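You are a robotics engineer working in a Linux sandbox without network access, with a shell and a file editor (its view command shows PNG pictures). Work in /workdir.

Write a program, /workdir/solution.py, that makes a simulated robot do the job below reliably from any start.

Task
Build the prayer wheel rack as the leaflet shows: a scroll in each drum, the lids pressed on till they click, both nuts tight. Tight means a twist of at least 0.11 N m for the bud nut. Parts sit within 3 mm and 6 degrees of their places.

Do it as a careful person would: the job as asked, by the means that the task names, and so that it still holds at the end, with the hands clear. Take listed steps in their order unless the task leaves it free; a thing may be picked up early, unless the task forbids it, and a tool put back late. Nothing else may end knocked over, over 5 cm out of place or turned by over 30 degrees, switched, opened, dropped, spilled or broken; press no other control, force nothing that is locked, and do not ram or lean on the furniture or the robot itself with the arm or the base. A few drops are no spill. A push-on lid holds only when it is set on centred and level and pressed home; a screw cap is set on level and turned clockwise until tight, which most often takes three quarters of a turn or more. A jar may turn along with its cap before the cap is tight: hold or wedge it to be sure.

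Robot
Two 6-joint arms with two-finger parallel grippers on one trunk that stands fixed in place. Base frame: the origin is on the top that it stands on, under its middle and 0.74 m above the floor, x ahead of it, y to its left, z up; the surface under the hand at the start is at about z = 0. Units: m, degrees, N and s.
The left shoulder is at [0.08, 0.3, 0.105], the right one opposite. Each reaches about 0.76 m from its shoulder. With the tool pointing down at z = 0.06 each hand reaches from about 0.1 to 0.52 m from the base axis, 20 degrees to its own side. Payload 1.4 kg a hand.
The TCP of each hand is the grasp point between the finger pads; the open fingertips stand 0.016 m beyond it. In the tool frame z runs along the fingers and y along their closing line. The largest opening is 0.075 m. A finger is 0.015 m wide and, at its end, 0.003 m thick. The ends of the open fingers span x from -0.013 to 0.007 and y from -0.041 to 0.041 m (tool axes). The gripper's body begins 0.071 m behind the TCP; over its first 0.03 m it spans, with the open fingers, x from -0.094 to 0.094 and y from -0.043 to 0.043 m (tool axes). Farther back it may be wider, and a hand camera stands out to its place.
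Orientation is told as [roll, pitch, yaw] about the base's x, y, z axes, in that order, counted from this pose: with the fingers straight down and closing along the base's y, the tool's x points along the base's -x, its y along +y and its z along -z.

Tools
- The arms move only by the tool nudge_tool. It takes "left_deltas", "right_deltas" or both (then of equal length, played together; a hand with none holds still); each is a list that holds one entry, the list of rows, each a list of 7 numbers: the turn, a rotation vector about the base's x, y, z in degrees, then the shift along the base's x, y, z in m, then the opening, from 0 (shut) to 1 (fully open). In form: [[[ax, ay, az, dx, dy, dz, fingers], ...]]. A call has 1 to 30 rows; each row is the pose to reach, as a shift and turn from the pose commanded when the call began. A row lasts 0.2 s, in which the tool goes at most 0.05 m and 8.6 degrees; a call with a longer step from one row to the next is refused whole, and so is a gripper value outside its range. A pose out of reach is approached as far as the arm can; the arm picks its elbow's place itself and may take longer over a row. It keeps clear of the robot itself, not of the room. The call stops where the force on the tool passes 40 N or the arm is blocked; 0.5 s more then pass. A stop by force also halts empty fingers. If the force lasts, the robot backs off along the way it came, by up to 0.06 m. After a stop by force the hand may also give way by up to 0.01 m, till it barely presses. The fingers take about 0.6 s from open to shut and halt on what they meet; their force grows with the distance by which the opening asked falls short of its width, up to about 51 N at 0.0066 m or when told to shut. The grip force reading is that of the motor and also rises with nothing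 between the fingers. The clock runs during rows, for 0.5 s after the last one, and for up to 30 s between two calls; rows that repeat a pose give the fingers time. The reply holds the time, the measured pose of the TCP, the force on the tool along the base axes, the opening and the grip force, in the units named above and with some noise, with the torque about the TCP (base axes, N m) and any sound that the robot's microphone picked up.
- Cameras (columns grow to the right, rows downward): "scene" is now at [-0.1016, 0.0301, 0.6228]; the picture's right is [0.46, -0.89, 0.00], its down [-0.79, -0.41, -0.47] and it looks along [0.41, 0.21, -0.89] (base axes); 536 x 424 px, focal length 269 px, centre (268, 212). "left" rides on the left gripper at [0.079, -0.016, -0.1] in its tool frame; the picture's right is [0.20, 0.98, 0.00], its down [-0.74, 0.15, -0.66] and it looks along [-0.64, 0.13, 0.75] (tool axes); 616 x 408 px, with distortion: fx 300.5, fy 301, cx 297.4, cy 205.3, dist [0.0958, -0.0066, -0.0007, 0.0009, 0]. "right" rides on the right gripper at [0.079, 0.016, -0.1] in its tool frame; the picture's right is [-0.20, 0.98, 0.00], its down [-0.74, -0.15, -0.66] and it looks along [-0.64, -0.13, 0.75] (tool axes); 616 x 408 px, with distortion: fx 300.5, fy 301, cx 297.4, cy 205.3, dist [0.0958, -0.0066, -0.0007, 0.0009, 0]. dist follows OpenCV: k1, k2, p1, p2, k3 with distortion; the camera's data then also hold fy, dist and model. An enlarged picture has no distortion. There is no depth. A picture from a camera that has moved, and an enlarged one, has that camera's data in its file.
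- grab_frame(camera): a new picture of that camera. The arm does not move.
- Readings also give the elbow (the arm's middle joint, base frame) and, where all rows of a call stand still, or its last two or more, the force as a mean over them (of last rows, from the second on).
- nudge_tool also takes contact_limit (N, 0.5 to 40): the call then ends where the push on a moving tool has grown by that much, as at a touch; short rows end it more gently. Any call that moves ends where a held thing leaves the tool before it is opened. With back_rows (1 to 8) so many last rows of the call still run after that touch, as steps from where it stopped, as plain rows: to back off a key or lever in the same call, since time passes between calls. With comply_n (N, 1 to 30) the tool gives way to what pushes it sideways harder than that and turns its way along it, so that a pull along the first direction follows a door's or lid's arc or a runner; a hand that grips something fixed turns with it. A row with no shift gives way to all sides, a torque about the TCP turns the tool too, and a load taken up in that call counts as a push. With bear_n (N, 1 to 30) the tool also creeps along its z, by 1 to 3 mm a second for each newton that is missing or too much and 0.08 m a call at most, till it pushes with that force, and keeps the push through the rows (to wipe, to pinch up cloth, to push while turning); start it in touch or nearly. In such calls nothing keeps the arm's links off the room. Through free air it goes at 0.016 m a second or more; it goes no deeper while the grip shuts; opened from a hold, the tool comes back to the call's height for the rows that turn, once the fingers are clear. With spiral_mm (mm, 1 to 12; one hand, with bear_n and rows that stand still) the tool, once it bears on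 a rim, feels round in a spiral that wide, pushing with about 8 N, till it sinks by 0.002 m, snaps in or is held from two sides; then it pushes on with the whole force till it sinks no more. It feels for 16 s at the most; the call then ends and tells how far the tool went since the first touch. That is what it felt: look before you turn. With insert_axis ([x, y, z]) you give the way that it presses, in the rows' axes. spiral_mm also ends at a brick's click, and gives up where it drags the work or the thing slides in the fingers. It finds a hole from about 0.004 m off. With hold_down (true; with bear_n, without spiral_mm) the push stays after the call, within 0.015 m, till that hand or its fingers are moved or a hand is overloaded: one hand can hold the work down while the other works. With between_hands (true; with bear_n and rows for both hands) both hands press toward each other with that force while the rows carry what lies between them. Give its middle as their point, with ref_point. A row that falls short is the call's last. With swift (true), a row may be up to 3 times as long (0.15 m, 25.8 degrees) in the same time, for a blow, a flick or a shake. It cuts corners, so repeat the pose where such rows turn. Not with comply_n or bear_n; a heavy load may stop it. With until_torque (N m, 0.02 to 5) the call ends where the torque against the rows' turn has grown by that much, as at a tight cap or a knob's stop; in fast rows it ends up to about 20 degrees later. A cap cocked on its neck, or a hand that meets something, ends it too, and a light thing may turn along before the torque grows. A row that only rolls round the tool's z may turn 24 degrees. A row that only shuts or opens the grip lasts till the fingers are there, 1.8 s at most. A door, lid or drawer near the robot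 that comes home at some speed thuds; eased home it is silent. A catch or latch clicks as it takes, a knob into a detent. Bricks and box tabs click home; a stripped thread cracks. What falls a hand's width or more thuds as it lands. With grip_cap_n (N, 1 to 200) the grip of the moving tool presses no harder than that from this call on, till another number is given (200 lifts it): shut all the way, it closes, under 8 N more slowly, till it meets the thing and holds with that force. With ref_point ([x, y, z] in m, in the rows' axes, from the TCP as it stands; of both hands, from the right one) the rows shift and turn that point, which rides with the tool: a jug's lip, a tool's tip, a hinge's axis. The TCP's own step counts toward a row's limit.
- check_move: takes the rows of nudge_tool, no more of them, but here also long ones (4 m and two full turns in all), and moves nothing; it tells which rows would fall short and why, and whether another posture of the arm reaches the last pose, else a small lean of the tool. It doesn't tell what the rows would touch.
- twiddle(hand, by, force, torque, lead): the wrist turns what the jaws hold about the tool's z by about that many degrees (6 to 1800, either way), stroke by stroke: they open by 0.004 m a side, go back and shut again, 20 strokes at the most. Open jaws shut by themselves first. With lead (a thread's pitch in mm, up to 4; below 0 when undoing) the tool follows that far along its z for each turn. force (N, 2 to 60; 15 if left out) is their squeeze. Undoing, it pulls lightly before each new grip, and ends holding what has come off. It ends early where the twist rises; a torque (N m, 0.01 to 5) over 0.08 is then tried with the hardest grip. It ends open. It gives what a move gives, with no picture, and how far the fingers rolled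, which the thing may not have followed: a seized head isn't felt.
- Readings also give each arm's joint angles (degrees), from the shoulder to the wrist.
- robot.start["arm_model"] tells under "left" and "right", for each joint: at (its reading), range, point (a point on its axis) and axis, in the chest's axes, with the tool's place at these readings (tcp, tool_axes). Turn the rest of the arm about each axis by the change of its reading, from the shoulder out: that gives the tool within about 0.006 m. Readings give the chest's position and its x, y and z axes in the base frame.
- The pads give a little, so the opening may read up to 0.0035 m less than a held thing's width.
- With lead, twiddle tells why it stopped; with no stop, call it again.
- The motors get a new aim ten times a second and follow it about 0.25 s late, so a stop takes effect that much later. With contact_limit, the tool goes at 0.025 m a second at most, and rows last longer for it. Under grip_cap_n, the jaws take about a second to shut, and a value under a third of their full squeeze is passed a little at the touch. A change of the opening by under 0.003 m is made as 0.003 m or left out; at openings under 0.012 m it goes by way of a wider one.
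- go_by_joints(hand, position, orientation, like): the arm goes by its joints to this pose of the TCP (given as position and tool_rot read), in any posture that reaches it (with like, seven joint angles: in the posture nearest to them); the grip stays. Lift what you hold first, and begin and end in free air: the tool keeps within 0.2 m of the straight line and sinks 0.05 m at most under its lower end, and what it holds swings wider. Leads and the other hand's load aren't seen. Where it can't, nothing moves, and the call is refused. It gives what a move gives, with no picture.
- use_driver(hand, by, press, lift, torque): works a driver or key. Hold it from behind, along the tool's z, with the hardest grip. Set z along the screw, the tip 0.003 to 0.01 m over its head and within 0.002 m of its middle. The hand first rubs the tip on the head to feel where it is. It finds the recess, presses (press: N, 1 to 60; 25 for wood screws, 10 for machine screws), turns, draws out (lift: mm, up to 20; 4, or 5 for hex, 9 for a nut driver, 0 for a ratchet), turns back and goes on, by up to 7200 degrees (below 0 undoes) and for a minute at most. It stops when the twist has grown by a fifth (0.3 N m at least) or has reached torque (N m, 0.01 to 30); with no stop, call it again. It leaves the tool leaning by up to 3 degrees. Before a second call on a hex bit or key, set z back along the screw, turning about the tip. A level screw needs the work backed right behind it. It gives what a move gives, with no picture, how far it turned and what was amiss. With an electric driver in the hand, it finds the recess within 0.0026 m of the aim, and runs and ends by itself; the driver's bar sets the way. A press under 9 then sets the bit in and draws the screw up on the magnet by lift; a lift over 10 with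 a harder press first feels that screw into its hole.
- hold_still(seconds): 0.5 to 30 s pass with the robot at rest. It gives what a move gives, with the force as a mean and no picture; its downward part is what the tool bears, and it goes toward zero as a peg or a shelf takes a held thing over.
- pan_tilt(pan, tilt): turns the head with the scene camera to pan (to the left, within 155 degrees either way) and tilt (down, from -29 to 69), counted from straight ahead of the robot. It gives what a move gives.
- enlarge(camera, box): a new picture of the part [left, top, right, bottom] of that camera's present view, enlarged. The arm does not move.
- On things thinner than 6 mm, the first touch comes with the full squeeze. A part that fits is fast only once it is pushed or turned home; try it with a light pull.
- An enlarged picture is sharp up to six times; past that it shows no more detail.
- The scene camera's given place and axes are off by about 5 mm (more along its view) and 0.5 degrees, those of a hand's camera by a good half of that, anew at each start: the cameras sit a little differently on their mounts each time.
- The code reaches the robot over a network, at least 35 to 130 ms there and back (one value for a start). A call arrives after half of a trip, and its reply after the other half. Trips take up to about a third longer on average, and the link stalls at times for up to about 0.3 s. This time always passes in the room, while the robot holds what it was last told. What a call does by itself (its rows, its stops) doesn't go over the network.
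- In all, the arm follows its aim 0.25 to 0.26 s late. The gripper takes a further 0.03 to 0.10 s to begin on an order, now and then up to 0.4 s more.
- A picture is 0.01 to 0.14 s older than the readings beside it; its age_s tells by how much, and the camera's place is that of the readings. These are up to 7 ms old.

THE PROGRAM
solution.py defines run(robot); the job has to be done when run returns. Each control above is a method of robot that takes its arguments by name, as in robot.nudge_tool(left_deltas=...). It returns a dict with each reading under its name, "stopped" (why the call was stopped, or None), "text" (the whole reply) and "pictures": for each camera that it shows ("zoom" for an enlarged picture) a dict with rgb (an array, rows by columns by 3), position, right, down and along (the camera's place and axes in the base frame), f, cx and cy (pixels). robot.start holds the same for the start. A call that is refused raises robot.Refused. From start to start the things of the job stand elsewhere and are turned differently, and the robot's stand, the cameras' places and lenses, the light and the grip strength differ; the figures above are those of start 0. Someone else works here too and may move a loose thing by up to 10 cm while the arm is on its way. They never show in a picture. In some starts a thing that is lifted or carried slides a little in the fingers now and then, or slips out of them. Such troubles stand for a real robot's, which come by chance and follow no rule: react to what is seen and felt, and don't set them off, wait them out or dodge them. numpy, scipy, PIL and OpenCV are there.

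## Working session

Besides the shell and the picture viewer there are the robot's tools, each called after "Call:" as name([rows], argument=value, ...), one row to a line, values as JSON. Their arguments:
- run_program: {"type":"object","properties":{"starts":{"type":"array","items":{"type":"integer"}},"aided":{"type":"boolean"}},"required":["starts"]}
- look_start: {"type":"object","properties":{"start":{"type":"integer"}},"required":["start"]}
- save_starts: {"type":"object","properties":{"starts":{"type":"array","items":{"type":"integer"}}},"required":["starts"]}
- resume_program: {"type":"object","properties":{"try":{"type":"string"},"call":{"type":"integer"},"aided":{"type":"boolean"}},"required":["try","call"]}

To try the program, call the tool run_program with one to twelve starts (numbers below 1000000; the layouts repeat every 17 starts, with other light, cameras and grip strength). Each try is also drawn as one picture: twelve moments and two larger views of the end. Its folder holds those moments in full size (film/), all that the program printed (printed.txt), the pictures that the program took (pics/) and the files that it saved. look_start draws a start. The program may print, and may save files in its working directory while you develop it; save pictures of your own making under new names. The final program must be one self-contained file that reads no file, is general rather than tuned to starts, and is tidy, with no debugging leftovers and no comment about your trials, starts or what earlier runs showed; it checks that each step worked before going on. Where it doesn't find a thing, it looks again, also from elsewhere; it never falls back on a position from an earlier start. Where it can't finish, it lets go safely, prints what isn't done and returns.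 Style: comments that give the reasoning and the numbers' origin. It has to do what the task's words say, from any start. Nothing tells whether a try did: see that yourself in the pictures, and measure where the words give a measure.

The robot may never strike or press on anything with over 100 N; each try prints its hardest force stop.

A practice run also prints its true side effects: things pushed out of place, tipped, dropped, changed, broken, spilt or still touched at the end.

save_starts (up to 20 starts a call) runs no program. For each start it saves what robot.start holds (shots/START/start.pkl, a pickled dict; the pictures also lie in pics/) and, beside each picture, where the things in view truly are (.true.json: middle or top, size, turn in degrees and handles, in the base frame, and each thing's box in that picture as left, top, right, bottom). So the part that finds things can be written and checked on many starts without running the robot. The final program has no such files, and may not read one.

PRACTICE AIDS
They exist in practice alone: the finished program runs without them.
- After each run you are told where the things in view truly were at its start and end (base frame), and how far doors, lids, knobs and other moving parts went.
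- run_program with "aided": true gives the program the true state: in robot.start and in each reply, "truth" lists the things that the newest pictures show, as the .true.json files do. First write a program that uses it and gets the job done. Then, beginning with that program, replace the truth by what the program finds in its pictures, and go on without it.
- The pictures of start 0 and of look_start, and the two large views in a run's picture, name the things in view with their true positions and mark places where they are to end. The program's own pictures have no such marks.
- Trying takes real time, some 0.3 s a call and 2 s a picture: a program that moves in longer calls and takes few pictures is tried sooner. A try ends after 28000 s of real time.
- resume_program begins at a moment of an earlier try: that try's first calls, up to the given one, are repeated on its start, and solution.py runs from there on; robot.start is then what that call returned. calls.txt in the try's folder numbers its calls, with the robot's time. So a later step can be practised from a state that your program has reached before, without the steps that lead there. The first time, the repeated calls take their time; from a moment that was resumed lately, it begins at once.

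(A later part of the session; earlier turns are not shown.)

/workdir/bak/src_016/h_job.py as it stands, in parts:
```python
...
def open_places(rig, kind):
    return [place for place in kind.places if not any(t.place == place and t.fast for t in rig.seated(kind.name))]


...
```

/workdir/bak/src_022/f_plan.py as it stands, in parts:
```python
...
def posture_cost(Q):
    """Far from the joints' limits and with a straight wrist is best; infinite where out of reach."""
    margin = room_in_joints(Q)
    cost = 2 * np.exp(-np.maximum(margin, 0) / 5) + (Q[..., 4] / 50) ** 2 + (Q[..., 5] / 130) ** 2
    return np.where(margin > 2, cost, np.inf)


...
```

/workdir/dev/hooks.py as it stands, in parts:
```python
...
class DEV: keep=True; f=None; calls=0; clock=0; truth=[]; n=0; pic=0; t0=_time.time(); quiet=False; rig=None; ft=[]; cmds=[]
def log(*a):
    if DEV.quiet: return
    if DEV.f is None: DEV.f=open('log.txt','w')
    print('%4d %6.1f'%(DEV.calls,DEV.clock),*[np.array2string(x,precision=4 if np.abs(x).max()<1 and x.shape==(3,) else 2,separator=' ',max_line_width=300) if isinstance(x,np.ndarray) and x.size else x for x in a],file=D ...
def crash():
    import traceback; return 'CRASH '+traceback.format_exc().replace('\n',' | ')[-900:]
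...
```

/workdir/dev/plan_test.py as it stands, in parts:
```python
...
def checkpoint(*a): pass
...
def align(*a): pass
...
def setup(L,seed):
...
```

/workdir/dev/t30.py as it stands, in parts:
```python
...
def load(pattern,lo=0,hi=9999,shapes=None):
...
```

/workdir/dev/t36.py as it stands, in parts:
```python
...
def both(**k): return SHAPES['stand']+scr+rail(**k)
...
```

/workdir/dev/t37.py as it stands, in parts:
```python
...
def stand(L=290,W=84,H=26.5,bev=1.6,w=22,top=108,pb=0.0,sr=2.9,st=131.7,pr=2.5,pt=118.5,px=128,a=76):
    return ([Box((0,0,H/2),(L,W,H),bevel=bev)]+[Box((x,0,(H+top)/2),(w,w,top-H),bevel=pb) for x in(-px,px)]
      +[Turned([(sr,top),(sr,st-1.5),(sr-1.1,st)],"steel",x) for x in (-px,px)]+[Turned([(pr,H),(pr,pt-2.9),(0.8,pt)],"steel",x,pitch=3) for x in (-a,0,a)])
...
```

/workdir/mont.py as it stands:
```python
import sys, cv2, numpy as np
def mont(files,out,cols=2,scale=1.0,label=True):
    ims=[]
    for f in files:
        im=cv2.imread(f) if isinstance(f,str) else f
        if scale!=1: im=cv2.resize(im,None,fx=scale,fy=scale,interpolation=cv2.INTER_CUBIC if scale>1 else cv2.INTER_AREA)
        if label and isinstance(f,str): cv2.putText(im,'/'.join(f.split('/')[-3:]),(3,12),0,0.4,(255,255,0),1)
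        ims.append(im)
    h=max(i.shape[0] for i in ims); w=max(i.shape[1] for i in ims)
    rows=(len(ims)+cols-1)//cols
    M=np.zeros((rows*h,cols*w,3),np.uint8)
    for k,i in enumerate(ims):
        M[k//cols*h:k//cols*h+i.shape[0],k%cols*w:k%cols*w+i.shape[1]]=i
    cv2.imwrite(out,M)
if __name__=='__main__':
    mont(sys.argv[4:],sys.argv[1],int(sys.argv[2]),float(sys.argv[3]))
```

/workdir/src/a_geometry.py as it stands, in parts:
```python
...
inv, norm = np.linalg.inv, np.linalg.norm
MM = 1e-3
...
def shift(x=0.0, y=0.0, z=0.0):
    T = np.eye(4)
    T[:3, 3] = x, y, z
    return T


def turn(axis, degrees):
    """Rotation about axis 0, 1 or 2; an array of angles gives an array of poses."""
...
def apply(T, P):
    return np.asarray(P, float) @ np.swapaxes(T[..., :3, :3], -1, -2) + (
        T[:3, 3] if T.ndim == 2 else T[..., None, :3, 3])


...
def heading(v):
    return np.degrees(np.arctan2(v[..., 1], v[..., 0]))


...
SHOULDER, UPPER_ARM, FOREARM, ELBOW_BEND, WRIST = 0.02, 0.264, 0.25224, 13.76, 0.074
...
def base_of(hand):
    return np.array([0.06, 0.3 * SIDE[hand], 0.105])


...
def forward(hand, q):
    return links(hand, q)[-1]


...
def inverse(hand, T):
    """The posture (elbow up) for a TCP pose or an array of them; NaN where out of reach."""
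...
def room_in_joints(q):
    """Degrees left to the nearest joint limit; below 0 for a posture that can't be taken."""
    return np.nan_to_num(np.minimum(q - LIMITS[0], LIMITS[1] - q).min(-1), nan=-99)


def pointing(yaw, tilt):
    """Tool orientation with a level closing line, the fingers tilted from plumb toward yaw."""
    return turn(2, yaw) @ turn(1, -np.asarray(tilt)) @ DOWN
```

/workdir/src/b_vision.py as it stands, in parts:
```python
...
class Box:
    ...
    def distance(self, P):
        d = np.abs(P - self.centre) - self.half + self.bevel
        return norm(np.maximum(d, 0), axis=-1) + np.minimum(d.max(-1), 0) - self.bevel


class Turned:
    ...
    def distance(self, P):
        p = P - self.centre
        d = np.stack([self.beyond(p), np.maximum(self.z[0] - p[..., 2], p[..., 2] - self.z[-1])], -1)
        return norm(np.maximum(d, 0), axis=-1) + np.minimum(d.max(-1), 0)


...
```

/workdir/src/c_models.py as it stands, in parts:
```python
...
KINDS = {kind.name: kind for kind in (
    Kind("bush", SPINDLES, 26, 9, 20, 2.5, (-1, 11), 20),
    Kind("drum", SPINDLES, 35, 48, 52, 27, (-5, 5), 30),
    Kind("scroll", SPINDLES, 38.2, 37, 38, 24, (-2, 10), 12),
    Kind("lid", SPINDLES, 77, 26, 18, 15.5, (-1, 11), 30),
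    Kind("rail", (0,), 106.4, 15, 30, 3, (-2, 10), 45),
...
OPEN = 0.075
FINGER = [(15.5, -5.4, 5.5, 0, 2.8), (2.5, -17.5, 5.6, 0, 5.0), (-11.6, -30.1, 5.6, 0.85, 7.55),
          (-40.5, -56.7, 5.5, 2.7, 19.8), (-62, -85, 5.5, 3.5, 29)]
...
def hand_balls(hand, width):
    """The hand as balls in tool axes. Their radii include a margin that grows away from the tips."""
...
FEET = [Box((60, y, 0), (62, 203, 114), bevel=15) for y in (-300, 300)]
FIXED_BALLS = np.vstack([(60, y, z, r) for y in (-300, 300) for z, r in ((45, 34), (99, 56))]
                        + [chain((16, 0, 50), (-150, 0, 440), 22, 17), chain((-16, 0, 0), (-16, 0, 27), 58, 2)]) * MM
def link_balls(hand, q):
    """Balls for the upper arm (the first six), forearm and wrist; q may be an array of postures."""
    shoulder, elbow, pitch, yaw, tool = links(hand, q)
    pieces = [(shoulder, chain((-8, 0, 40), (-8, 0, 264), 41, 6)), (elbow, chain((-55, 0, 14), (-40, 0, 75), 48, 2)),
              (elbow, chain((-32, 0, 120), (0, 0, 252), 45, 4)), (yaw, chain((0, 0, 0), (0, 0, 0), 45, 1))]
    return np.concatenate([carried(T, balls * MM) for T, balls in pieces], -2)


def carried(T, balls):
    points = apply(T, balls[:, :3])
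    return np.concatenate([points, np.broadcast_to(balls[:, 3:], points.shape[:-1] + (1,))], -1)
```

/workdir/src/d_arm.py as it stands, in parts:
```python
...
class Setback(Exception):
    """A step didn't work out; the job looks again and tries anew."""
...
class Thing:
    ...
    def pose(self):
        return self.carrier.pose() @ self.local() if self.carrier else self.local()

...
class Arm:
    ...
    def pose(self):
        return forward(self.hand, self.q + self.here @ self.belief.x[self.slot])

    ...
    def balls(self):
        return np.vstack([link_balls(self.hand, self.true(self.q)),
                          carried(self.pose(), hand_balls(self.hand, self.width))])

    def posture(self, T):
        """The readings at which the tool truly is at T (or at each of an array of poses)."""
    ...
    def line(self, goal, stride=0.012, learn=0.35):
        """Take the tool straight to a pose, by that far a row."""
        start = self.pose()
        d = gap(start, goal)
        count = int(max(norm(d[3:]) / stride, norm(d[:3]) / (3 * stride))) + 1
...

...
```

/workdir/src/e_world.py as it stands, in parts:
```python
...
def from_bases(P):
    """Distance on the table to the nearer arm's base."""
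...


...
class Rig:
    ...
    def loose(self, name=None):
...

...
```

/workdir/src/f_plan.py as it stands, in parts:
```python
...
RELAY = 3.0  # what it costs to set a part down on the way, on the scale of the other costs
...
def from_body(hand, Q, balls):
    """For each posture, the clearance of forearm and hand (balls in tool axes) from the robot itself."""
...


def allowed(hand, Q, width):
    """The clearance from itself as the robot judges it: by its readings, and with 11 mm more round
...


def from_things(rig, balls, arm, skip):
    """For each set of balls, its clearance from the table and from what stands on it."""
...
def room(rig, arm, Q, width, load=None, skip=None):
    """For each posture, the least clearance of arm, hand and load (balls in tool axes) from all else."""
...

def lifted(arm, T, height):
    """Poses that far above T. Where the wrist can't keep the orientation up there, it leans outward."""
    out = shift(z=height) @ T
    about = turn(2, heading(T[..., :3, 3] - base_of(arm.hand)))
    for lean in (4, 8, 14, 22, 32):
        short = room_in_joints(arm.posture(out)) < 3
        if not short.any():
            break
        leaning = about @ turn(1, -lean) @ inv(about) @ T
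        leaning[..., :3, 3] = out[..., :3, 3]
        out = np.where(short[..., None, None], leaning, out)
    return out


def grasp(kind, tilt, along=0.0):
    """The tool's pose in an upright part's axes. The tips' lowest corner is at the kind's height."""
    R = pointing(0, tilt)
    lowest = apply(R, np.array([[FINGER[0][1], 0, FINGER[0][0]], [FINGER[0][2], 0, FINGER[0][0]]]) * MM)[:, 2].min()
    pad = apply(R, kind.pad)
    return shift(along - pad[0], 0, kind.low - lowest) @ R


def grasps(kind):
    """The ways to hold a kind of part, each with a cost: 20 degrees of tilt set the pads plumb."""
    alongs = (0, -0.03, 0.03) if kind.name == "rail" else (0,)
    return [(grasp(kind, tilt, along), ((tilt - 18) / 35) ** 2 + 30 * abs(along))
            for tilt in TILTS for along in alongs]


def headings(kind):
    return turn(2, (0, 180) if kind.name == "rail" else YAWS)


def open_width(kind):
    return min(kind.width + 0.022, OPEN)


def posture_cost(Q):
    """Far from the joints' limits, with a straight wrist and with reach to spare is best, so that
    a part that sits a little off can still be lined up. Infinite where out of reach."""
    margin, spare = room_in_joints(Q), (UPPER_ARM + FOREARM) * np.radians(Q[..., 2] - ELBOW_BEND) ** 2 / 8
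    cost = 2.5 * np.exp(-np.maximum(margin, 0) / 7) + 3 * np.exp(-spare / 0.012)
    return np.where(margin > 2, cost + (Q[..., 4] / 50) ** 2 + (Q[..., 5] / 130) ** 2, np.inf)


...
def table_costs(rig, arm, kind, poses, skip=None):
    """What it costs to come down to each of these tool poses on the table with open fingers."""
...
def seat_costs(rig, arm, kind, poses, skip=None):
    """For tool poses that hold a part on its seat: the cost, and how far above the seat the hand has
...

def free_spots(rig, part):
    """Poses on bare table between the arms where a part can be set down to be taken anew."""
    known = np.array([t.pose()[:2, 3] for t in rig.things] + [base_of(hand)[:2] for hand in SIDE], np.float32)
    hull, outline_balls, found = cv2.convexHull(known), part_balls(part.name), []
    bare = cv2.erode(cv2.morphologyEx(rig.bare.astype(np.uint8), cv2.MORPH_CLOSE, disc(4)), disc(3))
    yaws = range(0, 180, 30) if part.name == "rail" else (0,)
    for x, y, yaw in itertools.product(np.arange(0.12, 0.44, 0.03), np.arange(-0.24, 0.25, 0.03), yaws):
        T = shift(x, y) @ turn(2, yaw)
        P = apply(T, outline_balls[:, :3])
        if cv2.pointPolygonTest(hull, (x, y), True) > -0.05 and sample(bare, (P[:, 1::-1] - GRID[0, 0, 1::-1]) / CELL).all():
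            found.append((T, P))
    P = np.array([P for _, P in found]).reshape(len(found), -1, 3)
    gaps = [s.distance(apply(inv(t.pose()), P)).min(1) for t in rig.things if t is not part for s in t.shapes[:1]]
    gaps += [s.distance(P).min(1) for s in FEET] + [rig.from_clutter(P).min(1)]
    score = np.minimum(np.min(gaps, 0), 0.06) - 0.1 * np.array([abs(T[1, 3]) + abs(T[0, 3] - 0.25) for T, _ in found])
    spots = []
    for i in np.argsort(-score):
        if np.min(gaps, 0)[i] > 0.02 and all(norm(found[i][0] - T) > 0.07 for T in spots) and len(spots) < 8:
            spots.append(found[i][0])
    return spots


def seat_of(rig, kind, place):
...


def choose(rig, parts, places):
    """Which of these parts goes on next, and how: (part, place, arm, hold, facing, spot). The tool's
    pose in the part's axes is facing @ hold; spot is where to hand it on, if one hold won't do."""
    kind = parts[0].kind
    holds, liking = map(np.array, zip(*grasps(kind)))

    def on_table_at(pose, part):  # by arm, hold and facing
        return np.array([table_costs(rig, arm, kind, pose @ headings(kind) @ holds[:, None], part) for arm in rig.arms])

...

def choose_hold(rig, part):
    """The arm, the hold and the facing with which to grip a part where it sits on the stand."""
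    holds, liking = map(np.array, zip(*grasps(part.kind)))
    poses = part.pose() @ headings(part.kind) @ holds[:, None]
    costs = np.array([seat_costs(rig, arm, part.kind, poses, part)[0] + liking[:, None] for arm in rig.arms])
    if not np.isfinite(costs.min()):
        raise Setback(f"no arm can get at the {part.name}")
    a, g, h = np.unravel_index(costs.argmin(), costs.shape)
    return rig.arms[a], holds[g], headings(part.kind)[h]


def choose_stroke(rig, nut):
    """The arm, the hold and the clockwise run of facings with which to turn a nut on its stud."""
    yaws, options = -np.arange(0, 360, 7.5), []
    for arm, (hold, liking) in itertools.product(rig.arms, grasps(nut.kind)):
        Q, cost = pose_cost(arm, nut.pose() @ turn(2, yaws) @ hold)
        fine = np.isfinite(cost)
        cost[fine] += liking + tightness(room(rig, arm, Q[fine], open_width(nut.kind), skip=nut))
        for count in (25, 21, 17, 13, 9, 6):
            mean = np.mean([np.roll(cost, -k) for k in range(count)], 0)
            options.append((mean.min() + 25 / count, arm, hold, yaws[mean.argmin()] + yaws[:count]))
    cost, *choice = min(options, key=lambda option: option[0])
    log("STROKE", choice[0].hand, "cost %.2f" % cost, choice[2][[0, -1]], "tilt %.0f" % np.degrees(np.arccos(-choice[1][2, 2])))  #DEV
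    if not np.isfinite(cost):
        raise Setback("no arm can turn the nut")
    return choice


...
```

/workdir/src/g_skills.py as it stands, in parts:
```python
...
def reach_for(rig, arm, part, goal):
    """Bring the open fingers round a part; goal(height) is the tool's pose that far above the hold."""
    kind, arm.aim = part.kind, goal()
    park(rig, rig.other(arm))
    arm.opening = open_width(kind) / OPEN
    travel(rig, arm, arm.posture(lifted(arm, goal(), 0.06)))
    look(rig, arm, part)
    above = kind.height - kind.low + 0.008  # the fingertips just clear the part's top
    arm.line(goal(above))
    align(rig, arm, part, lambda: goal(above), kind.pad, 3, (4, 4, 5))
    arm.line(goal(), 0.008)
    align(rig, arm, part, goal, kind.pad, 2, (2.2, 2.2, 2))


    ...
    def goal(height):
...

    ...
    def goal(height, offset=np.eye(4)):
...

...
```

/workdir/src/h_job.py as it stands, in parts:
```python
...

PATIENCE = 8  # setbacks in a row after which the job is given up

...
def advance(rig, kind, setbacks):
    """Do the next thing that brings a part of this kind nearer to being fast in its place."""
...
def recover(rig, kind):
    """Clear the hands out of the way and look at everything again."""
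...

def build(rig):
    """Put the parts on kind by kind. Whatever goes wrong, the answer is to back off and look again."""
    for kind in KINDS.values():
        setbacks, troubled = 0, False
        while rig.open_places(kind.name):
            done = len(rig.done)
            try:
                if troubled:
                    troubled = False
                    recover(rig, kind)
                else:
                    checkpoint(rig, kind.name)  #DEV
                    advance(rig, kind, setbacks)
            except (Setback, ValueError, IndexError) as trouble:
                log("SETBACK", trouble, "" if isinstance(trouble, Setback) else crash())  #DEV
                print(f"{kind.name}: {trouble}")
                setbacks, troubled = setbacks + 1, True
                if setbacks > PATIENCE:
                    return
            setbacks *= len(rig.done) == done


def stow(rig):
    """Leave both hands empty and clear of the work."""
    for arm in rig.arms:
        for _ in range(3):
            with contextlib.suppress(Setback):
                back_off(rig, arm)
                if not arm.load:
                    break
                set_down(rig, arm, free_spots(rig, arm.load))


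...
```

```bash
cd /workdir; cat > dev/t50.py <<'EOF'
exec(open('/workdir/dev/lib.py').read())
L=json.load(open('/workdir/dev/layouts.json'))
for l,T in L.items():
    for k,x,y,yaw in T:
        r=from_bases(np.array([x,y]))
        if r>0.6 or r<0.16: print(l,k,x,y,'r %.3f'%r)
for k in KINDS.values():
    out=[]
    for tilt in (30,40,48,55,62):
        G=grasp(k,tilt); rr=np.arange(0.5,0.8,0.002); Q=inverse('left',np.array([shift(0.06+r,0.3)@G for r in rr]))
        ok=room_in_joints(Q)>2; b=carried(G,hand_balls('left',open_width(k))); low=(b[:,2]-b[:,3])
        out.append('%d: %.3f cam %.0f'%(tilt,rr[ok].max(),low[-1]/MM))
    print(k.name,out)
EOF
python dev/t50.py
```

```text
0 rail 0.193 0.238 r 0.147
1 drum 0.201 0.335 r 0.145
1 scroll 0.202 -0.349 r 0.150
2 drum 0.129 -0.163 r 0.153
2 rail 0.202 -0.236 r 0.156
3 scroll 0.096 -0.165 r 0.140
4 drum 0.013 -0.175 r 0.134
4 drum 0.752 -0.379 r 0.696
4 lid 0.658 -0.226 r 0.603
4 nut 0.6555 -0.535 r 0.640
4 bush 0.2053 -0.2718 r 0.148
5 scroll 0.205 -0.241 r 0.157
5 bush 0.147 0.295 r 0.087
5 rail 0.197 0.27 r 0.140
6 bush 0.218 -0.292 r 0.158
6 drum 0.134 0.2 r 0.124
6 rail 0.204 0.269 r 0.147
8 drum 0.668 -0.67 r 0.712
8 lid 0.684 -0.543 r 0.670
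9 bush 0.206 -0.298 r 0.146
9 lid 0.157 0.305 r 0.097
10 drum 0.1795 0.3844 r 0.146
12 bush 0.141 0.25 r 0.095
12 rail 0.21 0.279 r 0.151
12 bush 0.1338 0.3716 r 0.103
13 lid 0.292 -0.858 r 0.604
14 rail 0.173 0.295 r 0.113
15 scroll 0.005 0.161 r 0.149
15 drum 0.659 -0.18 r 0.611
15 scroll 0.627 -0.549 r 0.619
16 drum 0.708 -0.567 r 0.701
16 lid 0.653 -0.432 r 0.608
16 nut 0.792 -0.472 r 0.752
bush ['30: 0.604 cam 45', '40: 0.648 cam 21', '48: 0.682 cam 0', '55: 0.710 cam -18', '62: 0.734 cam -37']
drum ['30: 0.596 cam 70', '40: 0.640 cam 45', '48: 0.674 cam 25', '55: 0.702 cam 6', '62: 0.726 cam -12']
scroll ['30: 0.596 cam 67', '40: 0.642 cam 42', '48: 0.678 cam 22', '55: 0.704 cam 3', '62: 0.730 cam -15']
lid ['30: 0.600 cam 58', '40: 0.644 cam 34', '48: 0.680 cam 13', '55: 0.706 cam -5', '62: 0.732 cam -24']
rail ['30: 0.604 cam 46', '40: 0.648 cam 21', '48: 0.682 cam 1', '55: 0.708 cam -18', '62: 0.732 cam -36']
nut ['30: 0.602 cam 46', '40: 0.648 cam 21', '48: 0.682 cam 1', '55: 0.710 cam -18', '62: 0.734 cam -36']
```

```bash
cd /workdir; cat > dev/t51.py <<'EOF'
import sys; sys.argv=sys.argv[:1]+sys.argv[1:]; __name__='x'
exec(open('/workdir/dev/plan_test.py').read()); DEV.quiet=True
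L=int(sys.argv[1]); name=sys.argv[2]
rig=setup(L,0); part=min(rig.loose(name),key=lambda t:from_bases(t.pose()[:3,3])); kind=part.kind
print(part.pose()[:3,3],[(t.name,t.pose()[:2,3].round(3),round(heading(t.pose()[:3,0]))) for t in rig.things if norm((t.pose()-part.pose())[:3,3])<0.2 and t is not part])
for arm in rig.arms:
    rows=[]
    for tilt in range(-54,56,6):
        yaws=np.arange(0,360,6); P=part.pose()@turn(2,yaws)@grasp(kind,tilt); Q=arm.posture(P); ok=room_in_joints(Q)>2
        if not ok.any(): continue
        top=arm.posture(lifted(arm,P[ok],0.06)); q=Q[ok]; w=open_width(kind); b=hand_balls(arm.hand,w)
        al=allowed(arm.hand,q,w); tr=from_body(arm.hand,q,b[::-2])+4*MM
        th=from_things(rig,np.concatenate([carried(forward(arm.hand,q),b),link_balls(arm.hand,q)[:,6:]],1),arm,part)
        rm=room(rig,arm,q,w,skip=part); rt=np.array([room(rig,arm,t[None],w,skip=part)[0] if room_in_joints(t)>2 else -1 for t in top])
        for i in range(len(q)): rows.append((min(al[i],tr[i],rt[i]+0.02),tilt,yaws[ok][i],al[i]/MM,tr[i]/MM,th[i]/MM,rm[i]/MM,rt[i]/MM,room_in_joints(q[i]),q[i]))
    rows.sort(key=lambda r:-r[0])
    print(arm.hand)
    for r in rows[:5]+sorted(rows,key=lambda r:-min(r[6],r[7]))[:5]: print(' tilt %d yaw %d allowed %.0f true %.0f things %.0f room %.0f top %.0f margin %.0f'%r[1:9],r[9].round())
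EOF
python dev/t51.py 5 bush
```

```text
[0.147 0.295 0.   ] [('stand', array([0.296, 0.26 ]), -87), ('rail', array([0.197, 0.27 ]), -90), ('lid', array([0.13 , 0.101]), -14)]
left
 tilt -36 yaw 252 allowed 22 true 27 things -7 room -7 top 5 margin 23 [ 34.   9. 140.  65. -13.  19.]
 tilt -54 yaw 252 allowed 22 true 26 things -20 room -20 top 6 margin 17 [ 37.  29. 132.  71. -16.  12.]
 tilt -42 yaw 252 allowed 22 true 26 things -15 room -15 top 5 margin 21 [ 36.  16. 137.  67. -14.  16.]
 tilt -54 yaw 246 allowed 22 true 26 things -20 room -20 top 7 margin 16 [ 33.  30. 131.  72. -14.  11.]
 tilt -42 yaw 258 allowed 21 true 28 things -10 room -10 top 4 margin 22 [ 40.  14. 139.  66. -15.  18.]
 tilt -12 yaw 228 allowed 2 true 6 things 1 room 1 top 12 margin 27 [ 14. -16. 147.  61.  -4.  19.]
 tilt -12 yaw 234 allowed 6 true 11 things 1 room 1 top 9 margin 27 [ 17. -17. 147.  61.  -5.  22.]
 tilt -12 yaw 240 allowed 2 true 17 things 1 room 1 top 7 margin 27 [ 20. -18. 148.  61.  -5.  25.]
 tilt -18 yaw 228 allowed 2 true 6 things -1 room -1 top 13 margin 26 [ 16.  -9. 144.  62.  -5.  16.]
 tilt -24 yaw 222 allowed 0 true 4 things -1 room -1 top 13 margin 24 [ 14.  -1. 140.  64.  -5.  12.]
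right
 tilt -42 yaw 156 allowed 24 true 39 things -19 room -19 top 8 margin 6 [  68.   71.   35.   60.   40. -112.]
 tilt -48 yaw 156 allowed 24 true 39 things -26 room -26 top 3 margin 5 [  67.   69.   43.   52.   46. -113.]
 tilt 54 yaw 336 allowed 17 true 32 things -22 room -22 top 6 margin 16 [71. 70. 30. 55. 49. 58.]
 tilt 54 yaw 330 allowed 13 true 28 things -16 room -16 top 3 margin 35 [72. 60. 49. 39. 46. 50.]
 tilt 54 yaw 324 allowed 9 true 24 things -16 room -16 top 1 margin 45 [72. 55. 60. 28. 43. 42.]
 tilt 48 yaw 324 allowed -0 true 15 things -5 room -5 top 0 margin 35 [74. 59. 49. 40. 38. 44.]
 tilt 42 yaw 324 allowed -9 true 6 things 5 room -9 top -1 margin 19 [75. 66. 33. 53. 33. 46.]
 tilt 48 yaw 330 allowed 4 true 19 things -9 room -9 top 2 margin 22 [73. 65. 36. 51. 41. 52.]
 tilt 42 yaw 318 allowed -12 true 3 things 1 room -12 top -2 margin 31 [76. 60. 45. 44. 30. 39.]
 tilt 48 yaw 318 allowed -4 true 11 things -14 room -14 top -1 margin 44 [74. 55. 58. 31. 34. 37.]
```

```bash
cd /workdir; python - <<'EOF'
import sys; sys.path.insert(0,'/workdir/dev'); from ed import *
cut('f_plan.py','def lifted(','def headings(','''def lifted(arm, T, height):
    """Poses that far above T. Where the arm can't keep the orientation up there, with a few degrees
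    and millimetres to spare, the tool leans outward."""
    out = shift(z=height) @ T
    about = turn(2, heading(T[..., :3, 3] - base_of(arm.hand)))
    for lean in (4, 8, 14, 22, 32):
        Q = arm.posture(out)
        short = (room_in_joints(Q) < 3) | (spare_reach(Q) < 3 * MM)
        if not short.any():
            break
        leaning = about @ turn(1, -lean) @ inv(about) @ T
        leaning[..., :3, 3] = out[..., :3, 3]
        out = np.where(short[..., None, None], leaning, out)
    return out


def grasp(tilt, low, pad, along=0.0):
    """The tool's pose in an upright part's axes, the tips' lowest corner at the height low."""
    R = pointing(0, tilt)
    lowest = apply(R, np.array([[FINGER[0][1], 0, FINGER[0][0]], [FINGER[0][2], 0, FINGER[0][0]]]) * MM)[:, 2].min()
    return shift(along - apply(R, pad)[0], 0, low - lowest) @ R


def grasps(kind):
    """The ways to hold a kind of part, each with a cost: 20 degrees of tilt set the pads plumb."""
    alongs = (0, -0.03, 0.03) if kind.name == "rail" else (0,)
    found = [(grasp(tilt, kind.low, kind.pad, along), ((tilt - 18) / 35) ** 2 + 30 * abs(along))
             for tilt in TILTS for along in alongs]
    # Far out, the camera under the hand meets the table. It does so later if the very tips take
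    # a tall part at its top.
    if kind.height > 0.03:
        found += [(grasp(tilt, kind.height - 0.011, np.array([0, 0, 0.012])), 3.0) for tilt in (55, 59, 63)]
    return found


''')
sub('f_plan.py','''    margin, spare = room_in_joints(Q), (UPPER_ARM + FOREARM) * np.radians(Q[..., 2] - ELBOW_BEND) ** 2 / 8
    cost = 2.5 * np.exp(-np.maximum(margin, 0) / 7) + 3 * np.exp(-spare / 0.012)
''','''    margin = room_in_joints(Q)
    cost = 2.5 * np.exp(-np.maximum(margin, 0) / 7) + 3 * np.exp(-spare_reach(Q) / 0.012)
''')
sub('a_geometry.py','''def pointing(''','''def spare_reach(q):
    """How much farther the arm would reach with its elbow straight."""
    return (UPPER_ARM + FOREARM) * (1 - np.cos(np.radians(q[..., 2] - ELBOW_BEND) / 2))


def pointing(''')
sub('f_plan.py','return min(kind.width + 0.022, OPEN)','return kind.width + 0.018  # the hand is lined up to about 4 mm before it comes down')
sub('g_skills.py','''    arm.line(goal(above))
    align(rig, arm, part, lambda: goal(above), kind.pad, 3, (4, 4, 5))
''','''    lean = inv(goal(above)) @ lifted(arm, goal(), above)
    arm.line(goal(above) @ lean)
    align(rig, arm, part, lambda: goal(above) @ lean, kind.pad, 3, (4, 4, 5))
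''')
EOF
grep -n "grasp(" src/*.py; export OMP_NUM_THREADS=1; for l in 3 4 5 6 7 8 9 16; do echo $l; done | xargs -P2 -I{} python dev/plan_test.py {} 1 2>&1 | sort -n | cut -c1-250; grep -h "PLAN drum" fake/p{4,8,16}_1/log.txt | cut -c1-170
```

```text
src/f_plan.py:80:def grasp(tilt, low, pad, along=0.0):
src/f_plan.py:90:    found = [(grasp(tilt, kind.low, kind.pad, along), ((tilt - 18) / 35) ** 2 + 30 * abs(along))
src/f_plan.py:95:        found += [(grasp(tilt, kind.height - 0.011, np.array([0, 0, 0.012])), 3.0) for tilt in (55, 59, 63)]
3 1 done 15 clock 353 real 33 
4 1 done 15 clock 355 real 32 
5 1 done 2 clock 57 real 13 bush: no arm can take the bush to its place | bush: no arm can take the bush to its place | bush: no arm can take the bush to its place | bush: no arm can take the bush to its place | bush: no arm can take the bush to its 
6 1 done 15 clock 347 real 32 
7 1 done 15 clock 353 real 40 
8 1 done 15 clock 337 real 26 
9 1 done 15 clock 372 real 39 
16 1 done 14 clock 304 real 25 nut: no arm can take the nut to its place | nut: no arm can take the nut to its place | nut: no arm can take the nut to its place | nut: no arm can take the nut to its place | nut: no arm can take the nut to its place |
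  70   67.6 PLAN drum [ 0.16  -0.015  0.   ] 76 right grasp 6 facing 13 cost 0.38 take 0.01 give 0.25 None
  92   89.2 PLAN drum [ 0.013 -0.175  0.   ] -76 left grasp 6 facing 0 cost 1.90 take 0.50 give 0.32 None
 119  126.0 PLAN drum [ 0.752 -0.379  0.   ] 0 right grasp 9 facing 19 cost 6.22 take 3.94 give 0.75 None
  70   66.0 PLAN drum [-0.072 -0.083  0.   ] 0 right grasp 6 facing 19 cost 0.63 take 0.53 give 0.08 None
  92   89.8 PLAN drum [ 0.179 -0.06   0.   ] -76 right grasp 5 facing 12 cost 0.94 take 0.01 give 0.33 None
 114  111.8 PLAN drum [ 0.668 -0.67   0.   ] 76 right grasp 11 facing 21 cost 7.50 take 7.03 give 0.29 None
  70   69.4 PLAN drum [ 0.428 -0.05   0.   ] 76 right grasp 6 facing 9 cost 0.29 take 0.02 give 0.16 None
  92   89.4 PLAN drum [ 0.185 -0.052  0.   ] -76 right grasp 5 facing 0 cost 0.55 take 0.01 give 0.35 None
 114  111.2 PLAN drum [ 0.708 -0.567  0.   ] 0 right grasp 11 facing 8 cost 5.33 take 4.84 give 0.12 None
```

```bash
cd /workdir; python - <<'EOF'
import sys; sys.path.insert(0,'/workdir/dev'); from ed import *
sub('f_plan.py','''    """The ways to hold a kind of part, each with a cost: 20 degrees of tilt set the pads plumb."""''','''    """The ways to hold a kind of part, and their costs: 20 degrees of tilt set the pads plumb."""''')
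sub('f_plan.py','''for tilt in (55, 59, 63)]
    return found
''','''for tilt in (55, 59, 63)]
    return tuple(map(np.array, zip(*found)))
''')
cut('f_plan.py','def choose(rig','def choose_hold','''def hold_costs(rig, part, pose):
    """By arm, hold and facing: what it costs to take a part from this pose on the table."""
    holds, liking = grasps(part.kind)
    poses = pose @ headings(part.kind) @ holds[:, None]
    return np.array([table_costs(rig, arm, part.kind, poses, part) for arm in rig.arms]) + liking[:, None]


def in_the_way(rig, part, cost):
    """A loose neighbour without which a part would be so much easier to take that moving it pays."""
    for other in rig.loose() if cost > RELAY + 1 else ():
        if other is not part and other.shapes[0].distance(apply(inv(other.pose()), part.pose()[:3, 3])) < 0.13:
            rig.things.remove(other)
            without = hold_costs(rig, part, part.pose()).min()
            rig.things.append(other)
            if without + RELAY < cost:
                return other
    return None


def choose(rig, parts, places):
    """What to take next, and how: (part, place, arm, hold, facing, spot). The tool's pose in the part's
    axes is facing @ hold. With a spot the part is only set down there: it is in the way of another
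    one, or no single hold suits both the table and the stand."""
    kind = parts[0].kind
    takes = [hold_costs(rig, part, part.pose()) for part in parts]
    holds, liking = grasps(kind)
    gives = [np.array([seat_costs(rig, arm, kind, seat_of(rig, kind, place) @ headings(kind) @ holds[:, None])[0].min(1)
                       for arm in rig.arms]) for place in places]
    direct = np.array([[(take + give[..., None]).min() for give in gives] for take in takes])
    relayed = np.array([[take.min() + (give + liking).min() + RELAY for give in gives] for take in takes])
    costs = np.minimum(np.minimum(direct, relayed), 99)
    count = min(costs.shape)
    pairs = min((list(zip(p, s)) for p in itertools.combinations(range(len(parts)), count)
                 for s in itertools.permutations(range(len(places)), count)), key=lambda pairs: sum(costs[p] for p in pairs))
    i, j = min(pairs, key=lambda pair: costs[pair])
    options = [(takes[i] + gives[j][..., None], parts[i], None)]
    for spot in free_spots(rig, parts[i]) if relayed[i, j] < direct[i, j] else ():
        there = hold_costs(rig, parts[i], spot).min(2)
        options.append((takes[i] + there[..., None] + (there + gives[j]).min() + RELAY, parts[i], spot))
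    other = in_the_way(rig, parts[i], takes[i].min())
    if other:
        take = hold_costs(rig, other, other.pose())
        options += [(take + hold_costs(rig, other, spot).min(2)[..., None], other, spot)
                    for spot in free_spots(rig, other, clear_of=parts[i])]
    total, part, spot = min(options, key=lambda option: option[0].min())
    a, g, h = np.unravel_index(total.argmin(), total.shape)
    log("PLAN", part.name, part.pose()[:3, 3], places[j], rig.arms[a].hand, "grasp", g, "facing", h, "cost %.2f take %.2f give %.2f" % (total.min(), takes[i].min(), gives[j].min()), None if spot is None else spot[:2, 3], other and other.name)  #DEV
    if not np.isfinite(total.min()):
        raise Setback(f"no arm can take the {kind.name} to its place")
    return part, places[j], rig.arms[a], grasps(part.kind)[0][g], headings(part.kind)[h], spot


''')
sub('f_plan.py','''    holds, liking = map(np.array, zip(*grasps(part.kind)))
''','''    holds, liking = grasps(part.kind)
''')
sub('f_plan.py','itertools.product(rig.arms, grasps(nut.kind))','itertools.product(rig.arms, zip(*grasps(nut.kind)))')
sub('f_plan.py','def free_spots(rig, part):','def free_spots(rig, part, clear_of=None):')
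sub('f_plan.py','''    gaps = [s.distance(apply(inv(t.pose()), P)).min(1) for t in rig.things if t is not part for s in t.shapes[:1]]
''','''    gaps = [t.shapes[0].distance(apply(inv(t.pose()), P)).min(1) - 0.05 * (t is clear_of)
            for t in rig.things if t is not part]
''')
cut('h_job.py','def build(rig):','def stow','''def build(rig):
    """Put the parts on kind by kind. Whatever goes wrong, the answer is to back off and look again."""
    for kind in KINDS.values():
        while rig.open_places(kind.name):
            done, setbacks, troubled = len(rig.done), 0, False
            for _ in range(PATIENCE):
                try:
                    if troubled:
                        recover(rig, kind)
                    troubled = False
                    checkpoint(rig, kind.name)  #DEV
                    if len(rig.done) == done:
                        advance(rig, kind, setbacks)
                except (Setback, ValueError, IndexError) as trouble:
                    log("SETBACK", trouble, "" if isinstance(trouble, Setback) else crash())  #DEV
                    print(f"{kind.name}: {trouble}")
                    setbacks, troubled = setbacks + 1, True
                if len(rig.done) > done and not troubled:
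                    break
            else:
                return


''')
sub('h_job.py','PATIENCE = 8  # setbacks in a row after which the job is given up','PATIENCE = 14  # moves spent on one part after which the job is given up')
EOF
export OMP_NUM_THREADS=1; (echo 5 1; echo 5 2; echo 12 2; echo 9 2; echo 5 3; echo 12 3) | xargs -P2 -L1 python dev/plan_test.py 2>&1 | sort -n | cut -c1-250; grep -h "PLAN" fake/p5_1/log.txt | cut -c1-170 | head -7; grep -h PLAN fake/p{5,12,9}_[23]/log.txt | grep -v "None None"| cut -c1-170 | head -20
```

```text
5 1 done 15 clock 375 real 35 
5 2 done 15 clock 353 real 30 
5 3 done 15 clock 351 real 28 
9 2 done 15 clock 370 real 36 
12 2 done 15 clock 346 real 28 
12 3 done 2 clock 52 real 22 bush: no arm can take the bush to its place | bush: no arm can take the bush to its place | bush: no arm can take the bush to its place | bush: no arm can take the bush to its place | bush: no arm can take the bush to its
   4    7.4 PLAN bush [0.276  0.5702 0.    ] 0 left grasp 5 facing 3 cost 1.23 take 0.26 give 0.77 None None
  26   27.8 PLAN bush [0.088 0.557 0.   ] 76 left grasp 6 facing 12 cost 1.46 take 0.23 give 0.76 None None
  48   51.8 PLAN rail [0.197 0.27  0.   ] -76 left grasp 12 facing 0 cost 1.22 take inf give 0.76 [ 0.33 -0.06] rail
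  68   71.0 PLAN bush [0.147 0.295 0.   ] -76 left grasp 1 facing 21 cost 7.26 take 3.00 give 0.76 None None
  90   96.6 PLAN drum [0.249 0.497 0.   ] 0 left grasp 5 facing 1 cost 0.21 take 0.01 give 0.07 None None
 112  120.2 PLAN drum [0.385 0.46  0.   ] 76 left grasp 6 facing 0 cost 0.66 take 0.12 give 0.32 None None
 134  141.2 PLAN drum [ 0.258 -0.152  0.   ] -76 left grasp 6 facing 7 cost 0.95 take 0.02 give 0.58 None None
 184  178.8 PLAN scroll [ 0.1928 -0.4051  0.    ] -76 right grasp 4 facing 24 cost 5.55 take 0.13 give 2.05 [ 0.21 -0.09] None
```

```bash
cd /workdir; grep -h PLAN fake/p12_3/log.txt | head -4 | cut -c1-170; sed -i 's/rig=setup(L,0)/rig=setup(L,int(sys.argv[3]))/' dev/t51.py; python dev/t51.py 12 bush 3
```

```text
   4    7.6 PLAN bush [0.4119 0.6255 0.    ] 0 left grasp 6 facing 4 cost 1.12 take 0.23 give 0.77 None None
  26   28.4 PLAN bush [0.141 0.25  0.   ] 76 left grasp 2 facing 4 cost 3.24 take 1.24 give 0.77 None None
  48   47.8 PLAN bush [0.1338 0.3716 0.    ] -76 left grasp 0 facing 0 cost inf take inf give 0.82 None None
  54   52.0 PLAN bush [0.1338 0.3716 0.    ] -76 left grasp 0 facing 0 cost inf take inf give 0.82 None None
[0.141 0.25  0.   ] [('stand', array([0.325, 0.311]), -74), ('rail', array([0.21 , 0.279]), -89), ('bush', array([0.134, 0.372]), 0)]Traceback (most recent call last):
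  File "/workdir/dev/t51.py", line 9, in <module>
    yaws=np.arange(0,360,6); P=part.pose()@turn(2,yaws)@grasp(kind,tilt); Q=arm.posture(P); ok=room_in_joints(Q)>2
                                                        ~~~~~^^^^^^^^^^^
TypeError: grasp() missing 1 required positional argument: 'pad'
```

```bash
cd /workdir; sed -i 's/grasp(kind,tilt)/grasp(tilt,kind.low,kind.pad)/; s/part=min(rig.loose(name),key=lambda t:from_bases(t.pose()\[:3,3\]))/part=sorted(rig.loose(name),key=lambda t:from_bases(t.pose()[:3,3]))[int((sys.argv+[0])[4])]/; s/^for arm in rig.arms:/if sys.argv[5:]: rig.things=[t for t in rig.things if t.name!=sys.argv[5]]\nfor arm in rig.arms:\n    print(rig.belief.x[arm.slot][:13].round(3))/' dev/t51.py; sed -i 's/Q=arm.posture(P); ok=room_in_joints(Q)>2/Q=arm.posture(P); ok=room_in_joints(Q)>2/; s/allowed(arm.hand,q,w); tr=from_body(arm.hand,q,/allowed(arm.hand,q,w); q0=q; q=arm.true(q); tr=from_body(arm.hand,q,/; s/rm=room(rig,arm,q,/rm=room(rig,arm,q0,/' dev/t51.py; python dev/t51.py 12 bush 3 1;  python dev/t51.py 12 bush 3 1 rail | head -13
```

```text
[0.134 0.372 0.   ] [('drum', array([0.13 , 0.555]), 6), ('scroll', array([0.123, 0.468]), -66), ('bush', array([0.141, 0.25 ]), -35), ('rail', array([0.21 , 0.279]), -89)]
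[-2.32   2.105 -0.353  4.125 -3.429 -1.414  4.695 -4.381 -3.081 -3.012  0.015  0.018  0.011]
left
 tilt -48 yaw 30 allowed 5 true 18 things -34 room -34 top -11 margin 13 [ 36.  30. 123.  75.   4.  -4.]
 tilt -54 yaw 354 allowed 4 true 15 things -20 room -20 top -9 margin 14 [ 13.  32. 126.  74.  15. -11.]
 tilt -48 yaw 12 allowed 4 true 14 things -28 room -28 top -8 margin 14 [ 24.  28. 125.  74.   9.  -8.]
 tilt -54 yaw 12 allowed 8 true 20 things -27 room -27 top -17 margin 11 [ 24.  34. 122.  77.  10.  -7.]
 tilt -54 yaw 348 allowed 3 true 14 things -22 room -22 top -5 margin 15 [  9.  31. 128.  73.  17. -13.]
 tilt -36 yaw 48 allowed -5 true 11 things -5 room -5 top -4 margin 18 [ 46.  17. 129.  70.  -1.   1.]
 tilt -36 yaw 54 allowed -4 true 13 things -3 room -4 top -6 margin 18 [ 50.  17. 129.  70.  -2.   3.]
 tilt -30 yaw 318 allowed -6 true 19 things 2 room -6 top -6 margin 27 [ -4.  -3. 147.  61.  18. -34.]
 tilt -24 yaw 324 allowed -7 true 19 things 7 room -7 top -5 margin 27 [  2.  -8. 147.  61.  15. -36.]
 tilt -36 yaw 42 allowed -7 true 9 things -6 room -7 top -6 margin 18 [ 43.  17. 129.  70.   1.  -1.]
[ 0.152  1.856  0.098 -1.438 -3.077 -3.028 -1.677 -2.358  0.931  0.931 -0.004 -0.001  0.006]
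right
 tilt 54 yaw 114 allowed -21 true -6 things -16 room -21 top -14 margin 17 [78. 71. 31. 30. 29. 23.]
 tilt 54 yaw 108 allowed -27 true -12 things -16 room -27 top -18 margin 27 [79. 66. 41. 23. 23. 18.]
 tilt 54 yaw 102 allowed -33 true -18 things -16 room -33 top -20 margin 33 [80. 63. 47. 18. 18. 13.]
 tilt 48 yaw 96 allowed -36 true -19 things 0 room -36 top -26 margin 14 [82. 71. 28. 34. 11. 10.]
 tilt 48 yaw 90 allowed -38 true -25 things 0 room -38 top -33 margin 18 [83. 69. 32. 31.  5.  5.]
 tilt 54 yaw 114 allowed -21 true -6 things -16 room -21 top -14 margin 17 [78. 71. 31. 30. 29. 23.]
 tilt 54 yaw 108 allowed -27 true -12 things -16 room -27 top -18 margin 27 [79. 66. 41. 23. 23. 18.]
 tilt 54 yaw 102 allowed -33 true -18 things -16 room -33 top -20 margin 33 [80. 63. 47. 18. 18. 13.]
 tilt 48 yaw 96 allowed -36 true -19 things 0 room -36 top -26 margin 14 [82. 71. 28. 34. 11. 10.]
 tilt 48 yaw 90 allowed -38 true -25 things 0 room -38 top -33 margin 18 [83. 69. 32. 31.  5.  5.]
[0.134 0.372 0.   ] [('drum', array([0.13 , 0.555]), 6), ('scroll', array([0.123, 0.468]), -66), ('bush', array([0.141, 0.25 ]), -35), ('rail', array([0.21 , 0.279]), -89)]
[-2.32   2.105 -0.353  4.125 -3.429 -1.414  4.695 -4.381 -3.081 -3.012  0.015  0.018  0.011]
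left
 tilt -48 yaw 30 allowed 5 true 18 things -34 room -34 top -11 margin 13 [ 36.  30. 123.  75.   4.  -4.]
 tilt -54 yaw 354 allowed 4 true 15 things -20 room -20 top -9 margin 14 [ 13.  32. 126.  74.  15. -11.]
 tilt -48 yaw 12 allowed 4 true 14 things -28 room -28 top -8 margin 14 [ 24.  28. 125.  74.   9.  -8.]
 tilt -54 yaw 12 allowed 8 true 20 things -27 room -27 top -17 margin 11 [ 24.  34. 122.  77.  10.  -7.]
 tilt -54 yaw 348 allowed 3 true 14 things -20 room -20 top -5 margin 15 [  9.  31. 128.  73.  17. -13.]
 tilt -36 yaw 48 allowed -5 true 11 things -5 room -5 top -4 margin 18 [ 46.  17. 129.  70.  -1.   1.]
 tilt -36 yaw 54 allowed -4 true 13 things 1 room -4 top -6 margin 18 [ 50.  17. 129.  70.  -2.   3.]
 tilt -30 yaw 318 allowed -6 true 19 things 8 room -6 top -6 margin 27 [ -4.  -3. 147.  61.  18. -34.]
 tilt -42 yaw 54 allowed -5 true 18 things -1 room -5 top -7 margin 15 [ 50.  24. 126.  73.  -3.   3.]
 tilt -24 yaw 324 allowed -7 true 19 things 11 room -7 top -5 margin 27 [  2.  -8. 147.  61.  15. -36.]
```

```bash
cd /workdir; cat > dev/t52.py <<'EOF'
import sys; __name__='x'
exec(open('/workdir/dev/plan_test.py').read()); DEV.quiet=True
rig=setup(12,3); arm=rig.arms[0]; kind=KINDS['bush']; part=sorted(rig.loose('bush'),key=lambda t:from_bases(t.pose()[:3,3]))[1]
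w=open_width(kind); rows=[]
for tilt in range(-60,30,4):
  for lean in (-10,0,10):
    yaws=np.arange(0,360,4); P=part.pose()@turn(2,yaws)@turn(0,lean)@grasp(tilt,kind.low,kind.pad); Q=arm.posture(P); ok=room_in_joints(Q)>2
    if not ok.any(): continue
    q=Q[ok]; balls=hand_balls('left',w)[::-2]; balls[:,3]+=0.011*(balls[:,2]>-0.1)
    limbs,B=link_balls('left',q),carried(forward('left',q),balls); both=np.concatenate([B,limbs[:,6:]],1)
    feet=FEET[1].distance(both[...,:3])-both[...,3]; fx=norm(both[:,:,None,:3]-FIXED_BALLS[:,:3],axis=-1)-both[:,:,None,3]-FIXED_BALLS[:,3]
    up=norm(B[:,:,None,:3]-limbs[:,None,:5,:3],axis=-1)-B[:,:,None,3]-limbs[:,None,:5,3]
    for i in range(len(q)): rows.append((min(feet[i].min(),fx[i].min(),up[i].min()),tilt,lean,yaws[ok][i],feet[i].min()/MM,feet[i].argmin(),fx[i].min()/MM,*np.unravel_index(fx[i].argmin(),fx[i].shape),up[i].min()/MM,*np.unravel_index(up[i].argmin(),up[i].shape),q[i].round()))
for t in (-40,-32,-24,-16,-8,0,8):
  for lean in (-10,0,10):
    r=max([r for r in rows if r[1]==t and r[2]==lean],key=lambda r:r[0]); print('%.3f tilt %d lean %d yaw %d feet %.0f (%d) fixed %.0f (%d,%d) upper %.0f (%d,%d)'%r[:-1],r[-1])
print({i:(b/MM).round().tolist() for i,b in enumerate(balls[:22])})
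EOF
python dev/t52.py; cat dev/t42.py | head -10; head -c 1500 dev/t41.py
```

```text
0.012 tilt -40 lean -10 yaw 324 feet 12 (65) fixed 20 (0,3) upper 12 (0,0) [ -3.  11. 143.  59.  16. -28.]
-0.001 tilt -40 lean 0 yaw 44 feet -1 (64) fixed 16 (0,3) upper -0 (0,0) [ 46.  17. 134.  63.   3.   2.]
0.005 tilt -40 lean 10 yaw 36 feet 5 (64) fixed 18 (0,3) upper 6 (0,0) [ 35.  18. 134.  63.   9.  10.]
0.012 tilt -32 lean -10 yaw 328 feet 12 (65) fixed 17 (0,3) upper 13 (0,0) [  4.   3. 145.  58.  13. -32.]
-0.005 tilt -32 lean 0 yaw 312 feet 10 (65) fixed -5 (0,3) upper -5 (0,0) [-14.  -5. 152.  55.  20. -26.]
0.001 tilt -32 lean 10 yaw 44 feet 2 (64) fixed 7 (0,3) upper 1 (0,0) [ 39.   9. 138.  60.   8.  13.]
0.012 tilt -24 lean -10 yaw 336 feet 12 (65) fixed 12 (0,3) upper 13 (0,0) [ 13.  -4. 146.  58.   9. -34.]
-0.007 tilt -24 lean 0 yaw 320 feet 10 (65) fixed -7 (6,3) upper -1 (0,0) [ -5. -13. 153.  55.  16. -29.]
-0.001 tilt -24 lean 10 yaw 56 feet -1 (64) fixed 1 (0,3) upper 4 (0,0) [ 45.   0. 142.  58.   7.  18.]
0.006 tilt -16 lean -10 yaw 340 feet 11 (65) fixed 6 (6,3) upper 15 (0,0) [ 20. -12. 148.  57.   6. -37.]
-0.009 tilt -16 lean 0 yaw 332 feet 11 (65) fixed -9 (0,3) upper -2 (0,0) [  7. -20. 153.  55.  12. -30.]
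-0.003 tilt -16 lean 10 yaw 64 feet -3 (64) fixed -3 (0,3) upper 9 (0,0) [ 47.  -9. 146.  56.   7.  23.]
-0.000 tilt -8 lean -10 yaw 348 feet 11 (65) fixed -0 (6,3) upper 14 (0,0) [ 30. -19. 150.  56.   1. -39.]
-0.013 tilt -8 lean 0 yaw 340 feet 11 (65) fixed -13 (6,3) upper 0 (0,0) [ 16. -28. 155.  55.   8. -32.]
-0.004 tilt -8 lean 10 yaw 68 feet -3 (32) fixed -4 (0,3) upper 15 (0,0) [ 45. -18. 150.  55.   9.  28.]
-0.009 tilt 0 lean -10 yaw 356 feet 10 (34) fixed -9 (6,3) upper 13 (0,0) [ 41. -27. 153.  56.  -4. -41.]
-0.020 tilt 0 lean 0 yaw 352 feet 10 (29) fixed -20 (0,3) upper -3 (0,0) [ 28. -37. 157.  55.   3. -32.]
-0.005 tilt 0 lean 10 yaw 68 feet -5 (27) fixed -5 (0,3) upper 20 (0,0) [ 40. -28. 153.  55.  12.  32.]
-0.014 tilt 8 lean -10 yaw 308 feet -9 (29) fixed -14 (6,3) upper 18 (11,0) [ 34. -33. 155.  63.  -6. -83.]
-0.021 tilt 8 lean 0 yaw 76 feet -21 (27) fixed -21 (1,3) upper 5 (1,0) [ 51. -46. 159.  56.   7.  29.]
-0.013 tilt 8 lean 10 yaw 64 feet -4 (32) fixed -13 (4,3) upper 15 (1,0) [ 32. -38. 156.  56.  16.  35.]
{0: [89.0, -16.0, -111.0, 25.0], 1: [48.0, 0.0, -118.0, 12.0], 2: [15.0, 0.0, -125.0, 12.0], 3: [-44.0, 0.0, -142.0, 38.0], 4: [-4.0, 36.0, -84.0, 28.0], 5: [-4.0, 0.0, -84.0, 28.0], 6: [-4.0, -36.0, -84.0, 28.0], 7: [-24.0, 18.0, -84.0, 28.0], 8: [-24.0, -18.0, -84.0, 28.0], 9: [-44.0, 36.0, -84.0, 28.0], 10: [-44.0, 0.0, -84.0, 28.0], 11: [-44.0, -36.0, -84.0, 28.0], 12: [-64.0, 18.0, -84.0, 28.0], 13: [-64.0, -18.0, -84.0, 28.0], 14: [-84.0, 36.0, -84.0, 28.0], 15: [-84.0, 0.0, -84.0, 28.0], 16: [-84.0, -36.0, -84.0, 28.0], 17: [-24.0, 34.0, -62.0, 26.0], 18: [-55.0, 34.0, -62.0, 26.0], 19: [-9.0, -34.0, -62.0, 26.0], 20: [-40.0, -34.0, -62.0, 26.0], 21: [-70.0, -34.0, -62.0, 26.0]}
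from t41 import *
v=pickle.load(open('/tmp/selffit.pkl','rb')); g,b,h=model(v,True); e=g-Y
np.set_printoptions(precision=0,linewidth=200,suppress=True)
o=np.flatnonzero(hit&(e>25)); print(len(o))
import cv2
for i in o[::4]: print(Q[i],tool[i,:3,3]*1000,'wrist',ya[i,:3,3]*1000,'cam',apply(tool[i],[.089,-.016,-.111])*1000,round(e[i]),b[i],h[i],round(W[i]*1000))
import sys,re,pickle,collections
sys.path.insert(0,'/workdir')
from solution import *
from scipy.optimize import least_squares
D=sum([pickle.load(open(f'/workdir/runs/024_start{s}/probe.pkl','rb')) for s in (1,3)],[])
S=[] # mirrored to the left arm: q, width, target (mm) or nan (free)
for hand,w,Q,t in D:
    Q=Q*([1]*6 if hand=='left' else [-1,1,1,1,-1,-1])
    m=re.search(r'\(row (\d+): (.*?); short by ([\d.]+) m and ([\d.]+)',t)
    if not m: S+=[(Q[-1],w,np.nan)]; continue
    k=int(m[1])-1
    if 'body' in m[2] and k>5: S+=[(Q[k],w,-float(m[3])*1000),(Q[k-1],w,np.nan)]
Q=np.array([s[0] for s in S]); W=np.array([s[1] for s in S]); Y=np.array([s[2] for s in S]); hit=np.isfinite(Y)
L=links('left',Q); sh,el,pi,ya,tool=L; base=shift(*base_of('left'))@turn(2,Q[:,0])
def seg(P,a,b):
    d=b-a; t=np.clip(((P-a)*d).sum(-1)/(d*d).sum(-1),0,1); return norm(P-a-t[...,None]*d,axis=-1)
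ws=np.unique(np.round(W,3)); F={w:hand_balls('left',w)[:-33] for w in ws}
FB=np.array([F[w][(np.arange(len(F[w]))//2)%2==0] for w in np.round(W,3)])*1000
p0=dict(ef=0,bx0=-84,bx1=-4,by=36,bz=-84,br=17,mx=-44,mz0=-120,mz1=-165,mr=38,sx0=15,sz0=-125,sr=12,cx=89,cy=-16,cz=-111,cr=25,wr=40,
 colz=60,colr=50,hx=20,hz=0,hy=20,hr=45,ux=0,uz0=45,ur=44,uy=5,px=37,py=101,pz=12,pm=5,fz=20,fr=55,mx0=0,mx1=-120,mar=27,fx=0,ax0=-55,ax1=0,ar=38)
names=list(p0)
def model(v,full=False):
    p=type('P',(),dict(zip(names,v)))
    parts=[np.vstack([chain((x,-p.by,p.bz),(x,p.by,p.bz),p.br,5) for x in np.linspace(p.bx0,p.bx
```

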